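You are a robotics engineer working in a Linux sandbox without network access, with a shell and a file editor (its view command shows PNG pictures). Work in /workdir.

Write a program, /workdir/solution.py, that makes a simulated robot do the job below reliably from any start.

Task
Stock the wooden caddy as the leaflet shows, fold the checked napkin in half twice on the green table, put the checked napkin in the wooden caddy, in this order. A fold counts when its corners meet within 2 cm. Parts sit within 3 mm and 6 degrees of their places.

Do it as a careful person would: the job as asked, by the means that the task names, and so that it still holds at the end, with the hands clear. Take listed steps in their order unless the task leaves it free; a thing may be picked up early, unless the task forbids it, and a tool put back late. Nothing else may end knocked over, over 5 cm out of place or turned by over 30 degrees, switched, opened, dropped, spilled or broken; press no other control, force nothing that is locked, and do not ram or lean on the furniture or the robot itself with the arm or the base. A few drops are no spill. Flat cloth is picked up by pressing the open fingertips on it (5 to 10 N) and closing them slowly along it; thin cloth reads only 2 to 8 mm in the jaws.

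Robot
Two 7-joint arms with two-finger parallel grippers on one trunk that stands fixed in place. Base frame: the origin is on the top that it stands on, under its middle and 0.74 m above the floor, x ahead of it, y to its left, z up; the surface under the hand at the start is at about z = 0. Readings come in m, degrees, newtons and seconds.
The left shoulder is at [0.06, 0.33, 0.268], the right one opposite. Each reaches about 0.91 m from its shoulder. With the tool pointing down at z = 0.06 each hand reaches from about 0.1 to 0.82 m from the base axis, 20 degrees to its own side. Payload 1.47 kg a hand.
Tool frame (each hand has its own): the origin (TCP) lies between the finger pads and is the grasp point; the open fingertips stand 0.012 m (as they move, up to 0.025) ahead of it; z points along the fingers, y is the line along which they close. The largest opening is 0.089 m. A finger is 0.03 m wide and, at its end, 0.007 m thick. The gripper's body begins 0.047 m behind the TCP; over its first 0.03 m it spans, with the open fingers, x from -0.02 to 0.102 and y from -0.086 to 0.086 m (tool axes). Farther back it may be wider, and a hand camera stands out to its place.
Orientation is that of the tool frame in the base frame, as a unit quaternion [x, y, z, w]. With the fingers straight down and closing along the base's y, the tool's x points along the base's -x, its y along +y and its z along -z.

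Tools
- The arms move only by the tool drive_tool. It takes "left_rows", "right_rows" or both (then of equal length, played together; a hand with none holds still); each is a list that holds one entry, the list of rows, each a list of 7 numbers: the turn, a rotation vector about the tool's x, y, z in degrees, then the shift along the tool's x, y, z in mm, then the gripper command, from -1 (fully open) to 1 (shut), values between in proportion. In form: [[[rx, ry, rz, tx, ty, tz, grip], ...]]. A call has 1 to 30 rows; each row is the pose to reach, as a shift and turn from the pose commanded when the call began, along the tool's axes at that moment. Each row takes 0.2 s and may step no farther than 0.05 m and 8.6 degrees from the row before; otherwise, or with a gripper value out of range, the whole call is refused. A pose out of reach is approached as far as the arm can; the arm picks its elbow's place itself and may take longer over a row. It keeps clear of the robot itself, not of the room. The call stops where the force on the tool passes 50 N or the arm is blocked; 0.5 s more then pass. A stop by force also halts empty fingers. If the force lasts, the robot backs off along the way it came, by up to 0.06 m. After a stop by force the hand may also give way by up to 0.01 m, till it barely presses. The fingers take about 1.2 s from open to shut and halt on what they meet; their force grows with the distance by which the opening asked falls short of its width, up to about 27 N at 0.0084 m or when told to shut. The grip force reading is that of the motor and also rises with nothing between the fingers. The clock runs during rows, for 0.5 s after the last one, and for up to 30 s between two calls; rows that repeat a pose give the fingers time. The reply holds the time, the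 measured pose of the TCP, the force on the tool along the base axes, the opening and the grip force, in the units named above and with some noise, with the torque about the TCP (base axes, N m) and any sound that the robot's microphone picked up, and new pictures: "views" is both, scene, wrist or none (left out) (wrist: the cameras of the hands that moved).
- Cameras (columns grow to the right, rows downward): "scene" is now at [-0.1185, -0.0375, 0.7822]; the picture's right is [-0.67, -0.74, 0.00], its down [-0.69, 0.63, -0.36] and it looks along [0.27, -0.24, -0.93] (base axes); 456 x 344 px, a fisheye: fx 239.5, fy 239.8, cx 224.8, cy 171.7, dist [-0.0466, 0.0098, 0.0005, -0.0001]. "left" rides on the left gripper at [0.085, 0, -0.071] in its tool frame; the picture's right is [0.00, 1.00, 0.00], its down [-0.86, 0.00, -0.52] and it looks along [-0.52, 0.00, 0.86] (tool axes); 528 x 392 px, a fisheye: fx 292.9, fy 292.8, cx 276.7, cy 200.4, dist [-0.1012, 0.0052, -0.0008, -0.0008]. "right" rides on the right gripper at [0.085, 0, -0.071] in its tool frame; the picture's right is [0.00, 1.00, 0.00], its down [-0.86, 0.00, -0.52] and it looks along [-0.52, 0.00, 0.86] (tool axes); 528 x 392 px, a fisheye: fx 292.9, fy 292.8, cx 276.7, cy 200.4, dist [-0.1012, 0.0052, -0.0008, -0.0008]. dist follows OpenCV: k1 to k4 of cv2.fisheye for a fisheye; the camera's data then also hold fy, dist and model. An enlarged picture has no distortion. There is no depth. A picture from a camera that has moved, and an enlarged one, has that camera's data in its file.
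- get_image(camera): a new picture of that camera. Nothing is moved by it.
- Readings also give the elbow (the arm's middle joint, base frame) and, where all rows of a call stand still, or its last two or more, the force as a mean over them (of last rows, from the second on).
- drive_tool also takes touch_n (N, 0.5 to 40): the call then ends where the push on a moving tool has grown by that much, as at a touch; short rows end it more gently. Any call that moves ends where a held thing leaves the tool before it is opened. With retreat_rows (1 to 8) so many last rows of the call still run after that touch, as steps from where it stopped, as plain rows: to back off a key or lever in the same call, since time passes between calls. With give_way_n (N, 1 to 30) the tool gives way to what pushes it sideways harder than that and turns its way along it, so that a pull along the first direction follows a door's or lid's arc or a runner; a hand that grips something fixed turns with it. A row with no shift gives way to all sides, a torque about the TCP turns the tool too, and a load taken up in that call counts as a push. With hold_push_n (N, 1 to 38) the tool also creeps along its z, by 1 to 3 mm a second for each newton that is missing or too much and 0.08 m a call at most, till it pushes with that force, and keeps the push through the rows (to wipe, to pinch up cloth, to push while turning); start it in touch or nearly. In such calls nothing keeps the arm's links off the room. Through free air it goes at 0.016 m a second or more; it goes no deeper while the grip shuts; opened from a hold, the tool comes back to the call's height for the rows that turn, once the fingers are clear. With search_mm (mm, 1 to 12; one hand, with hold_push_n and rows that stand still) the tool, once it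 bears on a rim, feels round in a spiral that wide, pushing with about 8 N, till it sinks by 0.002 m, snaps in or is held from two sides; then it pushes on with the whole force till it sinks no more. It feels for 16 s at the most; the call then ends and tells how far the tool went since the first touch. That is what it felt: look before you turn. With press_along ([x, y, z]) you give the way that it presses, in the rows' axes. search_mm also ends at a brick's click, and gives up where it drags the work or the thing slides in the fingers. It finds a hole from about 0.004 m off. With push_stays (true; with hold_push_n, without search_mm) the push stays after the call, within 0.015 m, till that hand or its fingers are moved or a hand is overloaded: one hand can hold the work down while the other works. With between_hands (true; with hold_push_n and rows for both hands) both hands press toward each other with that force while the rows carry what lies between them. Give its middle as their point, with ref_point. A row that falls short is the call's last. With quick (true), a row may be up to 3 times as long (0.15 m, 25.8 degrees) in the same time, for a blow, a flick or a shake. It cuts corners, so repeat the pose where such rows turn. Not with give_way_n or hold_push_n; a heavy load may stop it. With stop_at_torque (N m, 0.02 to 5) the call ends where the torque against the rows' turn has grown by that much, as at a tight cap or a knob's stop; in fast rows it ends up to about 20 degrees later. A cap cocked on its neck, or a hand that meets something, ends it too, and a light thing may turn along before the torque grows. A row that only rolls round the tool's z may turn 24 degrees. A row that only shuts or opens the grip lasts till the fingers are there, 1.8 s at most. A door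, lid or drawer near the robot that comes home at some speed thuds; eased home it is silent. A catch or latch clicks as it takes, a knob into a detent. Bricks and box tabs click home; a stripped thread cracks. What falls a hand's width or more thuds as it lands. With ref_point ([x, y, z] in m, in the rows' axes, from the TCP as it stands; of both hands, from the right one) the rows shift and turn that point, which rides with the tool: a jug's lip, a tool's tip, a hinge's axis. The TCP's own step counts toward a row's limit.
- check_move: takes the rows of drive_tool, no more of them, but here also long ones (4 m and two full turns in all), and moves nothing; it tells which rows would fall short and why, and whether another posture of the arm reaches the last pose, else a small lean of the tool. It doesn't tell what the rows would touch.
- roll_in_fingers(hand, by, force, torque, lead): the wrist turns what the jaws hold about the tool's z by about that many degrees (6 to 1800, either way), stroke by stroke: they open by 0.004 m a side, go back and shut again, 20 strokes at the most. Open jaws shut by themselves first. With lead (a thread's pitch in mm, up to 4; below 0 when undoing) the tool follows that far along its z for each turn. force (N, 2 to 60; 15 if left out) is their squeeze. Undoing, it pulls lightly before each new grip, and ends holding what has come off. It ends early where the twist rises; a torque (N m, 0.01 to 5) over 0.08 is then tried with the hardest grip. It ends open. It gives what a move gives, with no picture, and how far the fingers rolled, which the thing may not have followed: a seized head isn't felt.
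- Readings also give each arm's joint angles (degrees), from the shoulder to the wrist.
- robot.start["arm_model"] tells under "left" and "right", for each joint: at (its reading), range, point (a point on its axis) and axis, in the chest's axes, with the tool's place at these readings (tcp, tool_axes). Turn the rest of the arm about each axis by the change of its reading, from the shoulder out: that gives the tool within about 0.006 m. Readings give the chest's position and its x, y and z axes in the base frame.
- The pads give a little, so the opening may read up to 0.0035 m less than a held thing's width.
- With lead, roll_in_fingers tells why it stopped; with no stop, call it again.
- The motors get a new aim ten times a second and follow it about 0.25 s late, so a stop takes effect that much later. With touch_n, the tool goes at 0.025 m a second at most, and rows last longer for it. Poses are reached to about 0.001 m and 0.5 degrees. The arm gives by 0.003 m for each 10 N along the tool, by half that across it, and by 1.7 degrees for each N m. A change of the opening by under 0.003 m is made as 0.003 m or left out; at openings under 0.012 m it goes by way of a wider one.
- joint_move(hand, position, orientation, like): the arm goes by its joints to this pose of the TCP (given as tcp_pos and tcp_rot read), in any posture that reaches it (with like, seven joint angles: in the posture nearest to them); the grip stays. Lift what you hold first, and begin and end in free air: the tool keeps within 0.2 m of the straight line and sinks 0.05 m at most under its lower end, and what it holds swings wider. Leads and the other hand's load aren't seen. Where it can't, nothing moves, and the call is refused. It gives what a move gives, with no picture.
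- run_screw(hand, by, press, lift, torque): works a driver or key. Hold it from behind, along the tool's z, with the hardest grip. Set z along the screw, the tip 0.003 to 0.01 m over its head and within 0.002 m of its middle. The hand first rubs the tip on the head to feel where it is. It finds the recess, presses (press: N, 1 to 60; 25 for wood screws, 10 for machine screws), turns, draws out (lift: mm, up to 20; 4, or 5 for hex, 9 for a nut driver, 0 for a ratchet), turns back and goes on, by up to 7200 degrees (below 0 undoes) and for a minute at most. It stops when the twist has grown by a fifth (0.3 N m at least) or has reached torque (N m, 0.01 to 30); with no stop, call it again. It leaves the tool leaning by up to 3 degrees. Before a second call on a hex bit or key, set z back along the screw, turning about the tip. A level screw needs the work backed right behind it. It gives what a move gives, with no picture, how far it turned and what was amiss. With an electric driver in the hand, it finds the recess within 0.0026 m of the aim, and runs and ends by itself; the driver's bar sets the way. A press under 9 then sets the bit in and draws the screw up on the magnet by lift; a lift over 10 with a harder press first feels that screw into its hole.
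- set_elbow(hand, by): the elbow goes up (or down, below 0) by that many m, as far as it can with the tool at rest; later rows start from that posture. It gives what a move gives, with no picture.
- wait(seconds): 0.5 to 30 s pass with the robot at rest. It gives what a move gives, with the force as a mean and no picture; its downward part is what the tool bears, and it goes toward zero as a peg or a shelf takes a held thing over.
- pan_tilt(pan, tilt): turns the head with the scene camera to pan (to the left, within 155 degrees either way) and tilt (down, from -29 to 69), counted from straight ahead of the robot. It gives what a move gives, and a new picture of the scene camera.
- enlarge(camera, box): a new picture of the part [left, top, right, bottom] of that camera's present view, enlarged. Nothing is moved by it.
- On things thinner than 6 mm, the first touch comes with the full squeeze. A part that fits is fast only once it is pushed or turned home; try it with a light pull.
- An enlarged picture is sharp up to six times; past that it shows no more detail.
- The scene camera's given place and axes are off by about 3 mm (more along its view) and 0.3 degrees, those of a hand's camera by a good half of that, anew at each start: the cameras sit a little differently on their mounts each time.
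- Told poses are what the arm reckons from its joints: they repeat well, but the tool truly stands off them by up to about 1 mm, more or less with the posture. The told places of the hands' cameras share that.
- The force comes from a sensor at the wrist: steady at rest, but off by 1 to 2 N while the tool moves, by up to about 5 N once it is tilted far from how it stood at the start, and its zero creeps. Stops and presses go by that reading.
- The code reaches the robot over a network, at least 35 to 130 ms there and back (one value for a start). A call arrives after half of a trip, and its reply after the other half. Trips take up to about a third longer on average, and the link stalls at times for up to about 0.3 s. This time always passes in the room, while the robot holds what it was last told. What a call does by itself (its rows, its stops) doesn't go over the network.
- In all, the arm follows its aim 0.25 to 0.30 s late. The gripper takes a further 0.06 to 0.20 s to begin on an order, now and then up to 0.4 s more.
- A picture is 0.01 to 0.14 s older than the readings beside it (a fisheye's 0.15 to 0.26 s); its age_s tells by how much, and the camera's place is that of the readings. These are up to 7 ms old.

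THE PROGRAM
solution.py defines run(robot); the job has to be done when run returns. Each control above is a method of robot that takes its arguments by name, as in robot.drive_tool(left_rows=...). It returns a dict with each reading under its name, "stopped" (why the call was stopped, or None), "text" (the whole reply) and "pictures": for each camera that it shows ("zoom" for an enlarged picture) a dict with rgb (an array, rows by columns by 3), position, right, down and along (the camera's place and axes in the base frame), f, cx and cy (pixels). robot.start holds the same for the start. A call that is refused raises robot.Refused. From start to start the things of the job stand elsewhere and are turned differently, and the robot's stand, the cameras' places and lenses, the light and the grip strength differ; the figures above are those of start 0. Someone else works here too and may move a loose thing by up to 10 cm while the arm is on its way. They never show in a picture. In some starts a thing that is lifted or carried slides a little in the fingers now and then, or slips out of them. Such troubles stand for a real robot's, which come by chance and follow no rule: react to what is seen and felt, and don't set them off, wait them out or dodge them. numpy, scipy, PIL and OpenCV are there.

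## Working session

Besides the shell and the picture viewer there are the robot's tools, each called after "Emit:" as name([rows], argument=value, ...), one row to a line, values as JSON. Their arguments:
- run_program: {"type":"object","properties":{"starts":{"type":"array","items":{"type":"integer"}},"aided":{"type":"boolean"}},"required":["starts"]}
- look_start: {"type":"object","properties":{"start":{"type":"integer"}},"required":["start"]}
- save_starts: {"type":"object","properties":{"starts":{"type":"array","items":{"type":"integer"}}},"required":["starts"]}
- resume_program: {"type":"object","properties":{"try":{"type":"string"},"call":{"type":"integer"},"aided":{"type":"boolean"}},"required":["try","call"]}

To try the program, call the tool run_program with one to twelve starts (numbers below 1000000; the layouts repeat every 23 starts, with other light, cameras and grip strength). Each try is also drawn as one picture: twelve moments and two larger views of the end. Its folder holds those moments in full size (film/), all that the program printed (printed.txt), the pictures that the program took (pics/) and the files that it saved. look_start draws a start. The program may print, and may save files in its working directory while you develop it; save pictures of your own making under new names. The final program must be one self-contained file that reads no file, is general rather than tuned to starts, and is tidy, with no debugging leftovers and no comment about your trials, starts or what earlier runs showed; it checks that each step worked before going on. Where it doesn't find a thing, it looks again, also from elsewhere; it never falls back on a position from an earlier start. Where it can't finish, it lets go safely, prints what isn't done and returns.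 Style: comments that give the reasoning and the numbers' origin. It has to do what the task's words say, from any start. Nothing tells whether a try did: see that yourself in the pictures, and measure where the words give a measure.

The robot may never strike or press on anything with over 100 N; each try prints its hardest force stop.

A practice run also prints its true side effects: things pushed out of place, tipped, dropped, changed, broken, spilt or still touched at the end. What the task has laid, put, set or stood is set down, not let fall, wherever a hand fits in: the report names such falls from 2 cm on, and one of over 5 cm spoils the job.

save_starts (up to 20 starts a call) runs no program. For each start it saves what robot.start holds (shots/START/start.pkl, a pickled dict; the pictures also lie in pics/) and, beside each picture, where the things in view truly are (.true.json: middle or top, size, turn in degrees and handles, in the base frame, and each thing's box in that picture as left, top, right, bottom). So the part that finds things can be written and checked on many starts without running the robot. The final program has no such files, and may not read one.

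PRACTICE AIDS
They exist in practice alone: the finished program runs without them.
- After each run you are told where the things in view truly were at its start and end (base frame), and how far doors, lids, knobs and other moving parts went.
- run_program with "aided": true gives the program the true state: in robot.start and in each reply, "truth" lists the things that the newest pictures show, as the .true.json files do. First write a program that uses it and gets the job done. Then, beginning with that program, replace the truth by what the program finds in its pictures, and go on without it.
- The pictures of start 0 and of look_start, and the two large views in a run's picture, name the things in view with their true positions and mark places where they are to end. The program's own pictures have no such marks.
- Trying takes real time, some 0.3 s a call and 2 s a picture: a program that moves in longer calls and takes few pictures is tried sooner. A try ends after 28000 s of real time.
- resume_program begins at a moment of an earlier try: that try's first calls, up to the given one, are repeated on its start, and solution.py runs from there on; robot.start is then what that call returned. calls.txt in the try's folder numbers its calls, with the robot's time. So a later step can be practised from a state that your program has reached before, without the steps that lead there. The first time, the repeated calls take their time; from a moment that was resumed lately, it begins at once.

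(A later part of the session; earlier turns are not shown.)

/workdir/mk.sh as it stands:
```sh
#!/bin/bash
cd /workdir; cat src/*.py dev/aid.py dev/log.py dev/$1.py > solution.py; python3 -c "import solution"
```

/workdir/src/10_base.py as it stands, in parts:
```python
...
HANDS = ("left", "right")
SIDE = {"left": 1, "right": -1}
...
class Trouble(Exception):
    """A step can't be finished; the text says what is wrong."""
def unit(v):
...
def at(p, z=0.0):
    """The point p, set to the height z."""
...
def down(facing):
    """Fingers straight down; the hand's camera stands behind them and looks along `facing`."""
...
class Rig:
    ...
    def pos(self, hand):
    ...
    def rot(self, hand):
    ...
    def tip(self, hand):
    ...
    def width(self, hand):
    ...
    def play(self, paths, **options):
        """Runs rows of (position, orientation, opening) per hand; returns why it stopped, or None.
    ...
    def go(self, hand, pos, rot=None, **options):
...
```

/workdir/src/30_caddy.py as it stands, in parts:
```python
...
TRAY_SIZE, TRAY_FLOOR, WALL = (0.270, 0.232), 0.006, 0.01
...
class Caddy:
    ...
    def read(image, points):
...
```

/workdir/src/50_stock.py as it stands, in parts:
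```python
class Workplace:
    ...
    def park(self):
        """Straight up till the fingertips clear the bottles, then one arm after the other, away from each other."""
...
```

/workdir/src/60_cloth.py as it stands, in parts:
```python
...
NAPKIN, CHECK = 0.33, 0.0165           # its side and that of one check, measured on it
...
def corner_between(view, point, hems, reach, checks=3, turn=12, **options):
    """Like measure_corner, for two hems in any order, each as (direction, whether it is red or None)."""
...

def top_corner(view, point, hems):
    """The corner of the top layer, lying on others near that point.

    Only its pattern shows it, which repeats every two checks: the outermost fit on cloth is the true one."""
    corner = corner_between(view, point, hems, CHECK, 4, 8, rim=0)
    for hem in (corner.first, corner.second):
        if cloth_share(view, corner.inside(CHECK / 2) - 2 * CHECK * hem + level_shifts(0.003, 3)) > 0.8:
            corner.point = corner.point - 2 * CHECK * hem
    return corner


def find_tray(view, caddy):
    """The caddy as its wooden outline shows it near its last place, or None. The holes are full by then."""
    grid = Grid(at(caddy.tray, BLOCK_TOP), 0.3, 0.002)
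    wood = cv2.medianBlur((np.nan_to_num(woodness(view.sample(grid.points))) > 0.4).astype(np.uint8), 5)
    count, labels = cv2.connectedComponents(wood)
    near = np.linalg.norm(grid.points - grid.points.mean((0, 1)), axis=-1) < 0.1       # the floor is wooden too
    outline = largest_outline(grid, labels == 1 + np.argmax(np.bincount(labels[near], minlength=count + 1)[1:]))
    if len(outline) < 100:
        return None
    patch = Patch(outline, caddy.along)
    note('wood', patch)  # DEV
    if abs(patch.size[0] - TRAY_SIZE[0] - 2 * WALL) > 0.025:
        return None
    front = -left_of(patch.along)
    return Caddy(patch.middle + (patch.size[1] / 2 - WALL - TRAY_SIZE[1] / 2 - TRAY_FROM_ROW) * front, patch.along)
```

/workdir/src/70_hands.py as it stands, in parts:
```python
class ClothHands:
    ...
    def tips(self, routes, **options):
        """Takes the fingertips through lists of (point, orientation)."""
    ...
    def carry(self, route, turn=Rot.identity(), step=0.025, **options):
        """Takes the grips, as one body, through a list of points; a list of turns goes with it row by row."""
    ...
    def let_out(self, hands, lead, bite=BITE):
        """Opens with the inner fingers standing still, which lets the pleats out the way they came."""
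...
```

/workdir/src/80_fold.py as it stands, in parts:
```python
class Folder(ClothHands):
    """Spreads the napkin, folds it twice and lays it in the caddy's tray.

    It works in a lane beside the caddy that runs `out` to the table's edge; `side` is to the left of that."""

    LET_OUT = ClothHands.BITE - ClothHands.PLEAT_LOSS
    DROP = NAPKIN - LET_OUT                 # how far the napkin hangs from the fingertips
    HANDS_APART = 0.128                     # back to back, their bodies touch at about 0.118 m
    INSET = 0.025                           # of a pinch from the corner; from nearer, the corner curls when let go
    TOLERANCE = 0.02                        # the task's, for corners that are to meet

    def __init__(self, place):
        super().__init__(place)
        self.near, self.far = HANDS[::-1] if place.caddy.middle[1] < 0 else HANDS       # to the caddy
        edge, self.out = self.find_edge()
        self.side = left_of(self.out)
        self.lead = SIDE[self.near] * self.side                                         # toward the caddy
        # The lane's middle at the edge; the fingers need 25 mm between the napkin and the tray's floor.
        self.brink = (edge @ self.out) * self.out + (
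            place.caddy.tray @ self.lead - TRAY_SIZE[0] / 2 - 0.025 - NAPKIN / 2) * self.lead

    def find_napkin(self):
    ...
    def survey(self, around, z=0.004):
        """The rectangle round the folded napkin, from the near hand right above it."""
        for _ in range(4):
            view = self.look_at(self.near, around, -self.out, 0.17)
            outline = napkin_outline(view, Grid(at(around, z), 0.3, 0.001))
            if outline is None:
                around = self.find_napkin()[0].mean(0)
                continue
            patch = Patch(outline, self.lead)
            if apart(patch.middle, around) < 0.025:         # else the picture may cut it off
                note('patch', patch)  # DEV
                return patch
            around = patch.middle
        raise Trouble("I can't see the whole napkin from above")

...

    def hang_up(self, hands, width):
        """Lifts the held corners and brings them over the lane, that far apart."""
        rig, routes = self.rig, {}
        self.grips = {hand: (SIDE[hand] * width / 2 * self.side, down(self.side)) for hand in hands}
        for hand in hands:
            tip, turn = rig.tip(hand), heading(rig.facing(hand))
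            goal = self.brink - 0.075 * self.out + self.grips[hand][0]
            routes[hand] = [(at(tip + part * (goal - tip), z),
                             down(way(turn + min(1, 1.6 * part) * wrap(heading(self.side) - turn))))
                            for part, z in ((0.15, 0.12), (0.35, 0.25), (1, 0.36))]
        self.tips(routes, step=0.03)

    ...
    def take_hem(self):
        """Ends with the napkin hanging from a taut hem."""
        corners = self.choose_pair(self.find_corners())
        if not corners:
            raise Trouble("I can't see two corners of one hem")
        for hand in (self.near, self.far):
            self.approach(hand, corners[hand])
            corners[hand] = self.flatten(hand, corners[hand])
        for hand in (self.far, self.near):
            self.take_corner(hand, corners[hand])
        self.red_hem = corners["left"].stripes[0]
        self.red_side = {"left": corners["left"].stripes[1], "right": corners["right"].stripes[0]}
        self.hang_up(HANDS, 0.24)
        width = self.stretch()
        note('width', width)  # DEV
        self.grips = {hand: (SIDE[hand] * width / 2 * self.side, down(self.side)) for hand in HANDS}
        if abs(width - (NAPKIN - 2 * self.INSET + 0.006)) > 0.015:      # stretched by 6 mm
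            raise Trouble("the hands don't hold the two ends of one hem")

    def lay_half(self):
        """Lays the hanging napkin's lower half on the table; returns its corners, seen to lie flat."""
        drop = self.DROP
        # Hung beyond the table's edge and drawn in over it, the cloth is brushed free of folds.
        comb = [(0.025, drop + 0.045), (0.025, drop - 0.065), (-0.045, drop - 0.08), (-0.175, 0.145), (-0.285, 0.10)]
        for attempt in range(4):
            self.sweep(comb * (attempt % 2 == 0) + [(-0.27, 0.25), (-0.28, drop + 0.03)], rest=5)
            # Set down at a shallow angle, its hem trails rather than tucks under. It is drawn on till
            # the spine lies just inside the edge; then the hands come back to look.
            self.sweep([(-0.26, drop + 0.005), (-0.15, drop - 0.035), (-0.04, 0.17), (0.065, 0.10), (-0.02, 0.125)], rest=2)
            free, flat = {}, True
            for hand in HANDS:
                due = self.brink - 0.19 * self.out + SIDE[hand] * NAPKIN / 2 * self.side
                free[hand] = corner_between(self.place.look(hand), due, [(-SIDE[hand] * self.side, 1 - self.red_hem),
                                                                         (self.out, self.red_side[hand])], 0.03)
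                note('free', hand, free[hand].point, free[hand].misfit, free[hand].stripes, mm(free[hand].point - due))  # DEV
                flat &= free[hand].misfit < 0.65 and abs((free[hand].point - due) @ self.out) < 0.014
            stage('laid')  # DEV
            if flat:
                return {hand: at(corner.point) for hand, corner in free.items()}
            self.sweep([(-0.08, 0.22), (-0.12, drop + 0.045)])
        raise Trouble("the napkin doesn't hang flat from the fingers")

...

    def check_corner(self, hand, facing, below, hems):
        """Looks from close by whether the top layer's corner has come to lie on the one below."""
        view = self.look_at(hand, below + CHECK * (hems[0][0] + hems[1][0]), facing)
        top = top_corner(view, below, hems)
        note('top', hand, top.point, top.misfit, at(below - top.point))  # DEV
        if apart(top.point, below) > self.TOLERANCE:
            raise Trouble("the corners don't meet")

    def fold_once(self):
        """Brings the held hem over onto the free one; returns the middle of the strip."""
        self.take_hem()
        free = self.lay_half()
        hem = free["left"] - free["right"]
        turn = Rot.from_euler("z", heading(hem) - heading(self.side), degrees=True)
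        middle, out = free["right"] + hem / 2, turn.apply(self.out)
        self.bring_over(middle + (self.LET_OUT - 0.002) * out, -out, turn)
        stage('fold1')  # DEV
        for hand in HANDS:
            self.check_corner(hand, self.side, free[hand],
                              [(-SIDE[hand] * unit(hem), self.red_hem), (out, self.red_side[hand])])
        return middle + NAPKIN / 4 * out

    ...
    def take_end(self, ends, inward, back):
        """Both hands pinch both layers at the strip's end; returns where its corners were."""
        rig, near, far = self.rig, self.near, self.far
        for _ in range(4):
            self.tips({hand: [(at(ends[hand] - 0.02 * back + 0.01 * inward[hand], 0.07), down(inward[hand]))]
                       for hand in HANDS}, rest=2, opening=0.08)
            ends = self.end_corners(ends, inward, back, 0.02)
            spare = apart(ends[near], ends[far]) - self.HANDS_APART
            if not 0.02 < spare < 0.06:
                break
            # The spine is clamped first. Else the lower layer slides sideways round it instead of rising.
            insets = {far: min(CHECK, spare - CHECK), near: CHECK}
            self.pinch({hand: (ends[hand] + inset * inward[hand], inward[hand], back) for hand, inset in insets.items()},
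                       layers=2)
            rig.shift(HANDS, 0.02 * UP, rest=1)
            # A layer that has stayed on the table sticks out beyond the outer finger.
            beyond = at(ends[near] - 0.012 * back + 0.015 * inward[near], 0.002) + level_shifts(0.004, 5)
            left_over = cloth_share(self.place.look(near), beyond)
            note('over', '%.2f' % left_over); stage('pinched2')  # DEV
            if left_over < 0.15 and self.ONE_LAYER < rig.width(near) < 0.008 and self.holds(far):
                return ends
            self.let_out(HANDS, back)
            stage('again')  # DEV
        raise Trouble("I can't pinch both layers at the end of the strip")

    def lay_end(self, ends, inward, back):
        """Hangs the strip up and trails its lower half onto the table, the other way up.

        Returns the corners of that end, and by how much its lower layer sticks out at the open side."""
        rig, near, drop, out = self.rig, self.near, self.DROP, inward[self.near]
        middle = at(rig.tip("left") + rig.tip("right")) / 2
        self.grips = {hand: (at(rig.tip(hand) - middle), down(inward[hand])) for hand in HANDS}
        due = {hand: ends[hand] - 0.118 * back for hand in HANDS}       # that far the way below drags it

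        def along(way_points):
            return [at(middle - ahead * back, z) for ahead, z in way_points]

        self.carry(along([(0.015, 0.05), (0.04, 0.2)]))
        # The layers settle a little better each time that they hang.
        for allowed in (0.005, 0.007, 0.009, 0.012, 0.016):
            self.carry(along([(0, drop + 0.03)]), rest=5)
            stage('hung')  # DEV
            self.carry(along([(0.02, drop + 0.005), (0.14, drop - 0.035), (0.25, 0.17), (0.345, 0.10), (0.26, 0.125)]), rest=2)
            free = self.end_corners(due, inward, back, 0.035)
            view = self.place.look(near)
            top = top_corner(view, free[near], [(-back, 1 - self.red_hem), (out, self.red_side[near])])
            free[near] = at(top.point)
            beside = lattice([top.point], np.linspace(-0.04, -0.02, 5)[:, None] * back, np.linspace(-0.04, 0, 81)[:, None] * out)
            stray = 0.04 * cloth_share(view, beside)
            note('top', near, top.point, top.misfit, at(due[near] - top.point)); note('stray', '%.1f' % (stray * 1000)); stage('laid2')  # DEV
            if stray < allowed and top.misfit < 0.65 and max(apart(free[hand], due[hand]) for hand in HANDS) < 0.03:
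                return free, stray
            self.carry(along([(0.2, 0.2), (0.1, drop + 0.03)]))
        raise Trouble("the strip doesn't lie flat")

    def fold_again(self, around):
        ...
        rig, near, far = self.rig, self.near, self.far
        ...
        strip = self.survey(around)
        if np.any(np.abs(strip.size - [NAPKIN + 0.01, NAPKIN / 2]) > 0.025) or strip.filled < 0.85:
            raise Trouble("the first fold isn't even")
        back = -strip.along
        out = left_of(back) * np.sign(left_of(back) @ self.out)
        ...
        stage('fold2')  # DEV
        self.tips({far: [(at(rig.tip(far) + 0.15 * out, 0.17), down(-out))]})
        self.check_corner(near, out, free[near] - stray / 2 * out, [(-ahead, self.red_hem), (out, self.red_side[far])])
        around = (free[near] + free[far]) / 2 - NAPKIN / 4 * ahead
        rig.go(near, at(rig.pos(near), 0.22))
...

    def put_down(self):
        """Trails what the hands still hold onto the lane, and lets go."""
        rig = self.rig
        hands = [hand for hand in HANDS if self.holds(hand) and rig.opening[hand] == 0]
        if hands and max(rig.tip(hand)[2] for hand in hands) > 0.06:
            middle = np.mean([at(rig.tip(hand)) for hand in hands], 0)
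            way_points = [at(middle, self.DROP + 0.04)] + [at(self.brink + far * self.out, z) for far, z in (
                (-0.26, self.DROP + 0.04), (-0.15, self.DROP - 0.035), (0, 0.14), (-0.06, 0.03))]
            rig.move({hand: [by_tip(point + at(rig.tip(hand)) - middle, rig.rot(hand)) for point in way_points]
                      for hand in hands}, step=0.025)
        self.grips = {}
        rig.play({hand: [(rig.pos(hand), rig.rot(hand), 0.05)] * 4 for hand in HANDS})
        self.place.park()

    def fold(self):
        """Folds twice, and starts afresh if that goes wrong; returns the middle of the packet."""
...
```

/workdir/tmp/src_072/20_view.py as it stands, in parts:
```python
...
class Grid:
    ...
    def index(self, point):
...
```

```bash
cd /workdir && cp -r src tmp/src_081 && python3 - <<'EOF'
import re
p='src/80_fold.py'; s=open(p).read()
s=s.replace("""        # The lane's middle at the edge; the fingers need 25 mm between the napkin and the tray's floor.
        self.brink = (edge @ self.out) * self.out + (
            place.caddy.tray @ self.lead - TRAY_SIZE[0] / 2 - 0.025 - NAPKIN / 2) * self.lead
""","""        # The lane's middle at the edge. Hanging cloth billows, so it keeps 27 mm from the caddy's wall.
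        self.brink = (edge @ self.out) * self.out + (
            place.caddy.tray @ self.lead - TRAY_SIZE[0] / 2 - WALL - 0.027 - NAPKIN / 2) * self.lead
        self.way_back = None                                # where to lay the held hem if need be, and heading which way
""")
s=s.replace("""    TOLERANCE = 0.02                        # the task's, for corners that are to meet
""","")
s=s.replace("""        self.grips = {hand: (SIDE[hand] * width / 2 * self.side, down(self.side)) for hand in hands}
        for hand in hands:
""","""        self.grips = {hand: (SIDE[hand] * width / 2 * self.side, down(self.side)) for hand in HANDS}
        self.way_back = self.brink - 0.26 * self.out, -self.out
        for hand in HANDS:
""").replace("def hang_up(self, hands, width):","def hang_up(self, width):").replace("self.hang_up(HANDS, 0.24)","self.hang_up(0.24)")
a=s.index("    def check_corner("); b=s.index("    def fold_once(")
s=s[:a]+s[b:]
s=s.replace("""        for hand in HANDS:
            self.check_corner(hand, self.side, free[hand],
                              [(-SIDE[hand] * unit(hem), self.red_hem), (out, self.red_side[hand])])
""","")
s=s.replace("""        for _ in range(4):
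            self.tips({hand: [(at(ends[hand] - 0.02""","""        # Two whole pleats read 3.9 mm or more. With less, the lower layer may be held by its very hem.
        for least in (0.0037, 0.0037, self.ONE_LAYER, self.ONE_LAYER):
            self.tips({hand: [(at(ends[hand] - 0.02""").replace("self.ONE_LAYER < rig.width(near) < 0.008","least < rig.width(near) < 0.008")
s=s.replace("""        due = {hand: ends[hand] - 0.118 * back""","""        self.way_back = middle - 0.02 * back, back
        due = {hand: ends[hand] - 0.118 * back""")
s=s.replace("(0.005, 0.007, 0.009, 0.012, 0.016)","(0.005, 0.007, 0.009, 0.011, 0.012)")
s=s.replace("""            top = top_corner(view, free[near], [(-back, 1 - self.red_hem), (out, self.red_side[near])])
""","""            # Only its pattern shows the top layer's corner, which lies somewhere inside the outline's.
            top = corner_between(view, free[near] + 0.01 * (out - back),
                                 [(-back, 1 - self.red_hem), (out, self.red_side[near])], 0.014, 4, 8, rim=0)
""")
s=s.replace("""        if np.any(np.abs(strip.size - [NAPKIN + 0.01, NAPKIN / 2]) > 0.025) or strip.filled < 0.85:
            raise Trouble("the first fold isn't even")
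""","""        # Layers that miss each other by 2 cm make the outline that much longer, or half as much wider.
        # The spine's loop stands up at the ends, which adds 1 cm to the length in the picture.
        if np.any(np.abs(strip.size - [NAPKIN + 0.01, NAPKIN / 2]) > [0.02, 0.01]) or strip.filled < 0.87:
            raise Trouble("the corners of the first fold don't meet")
""")
s=s.replace("""        self.check_corner(near, out, free[near] - stray / 2 * out, [(-ahead, self.red_hem), (out, self.red_side[far])])
""","")
a=s.index("    def put_down("); b=s.index("    def fold(self)")
s=s[:a]+'''    def put_down(self):
        """Trails what hangs from the hands back onto the lane, the way up that it was, and lets go."""
        rig = self.rig
        if len(self.grips) == 2:
            (point, ahead), drop = self.way_back, self.DROP
            with suppress(Trouble):
                self.carry([at(rig.tip("left") + rig.tip("right"), 2 * (drop + 0.05)) / 2] + [
                    at(point - short * ahead, z) for short, z in ((0.36, drop + 0.05), (0.33, drop), (0.23, drop - 0.04),
                                                                  (0.13, 0.16), (0.04, 0.07), (0, 0.03))])
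            self.let_out(HANDS, ahead)
        self.grips = {}
        rig.play({hand: [(rig.pos(hand), rig.rot(hand), 0.05)] * 4 for hand in HANDS})
        self.place.park()

'''+s[b:]
open(p,'w').write(s)
p='src/60_cloth.py'; s=open(p).read()
a=s.index("def top_corner("); b=s.index("def find_tray(")
open(p,'w').write(s[:a]+s[b:])
EOF
./mk.sh full && grep -n "T('" src/*.py
```

```text
src/80_fold.py:329:        for attempt in range(T('attempts', 3), 0, -1):
src/80_fold.py:354:        for aside in T('asides', (0.03, 0.045, 0.015, 0.055)):
```

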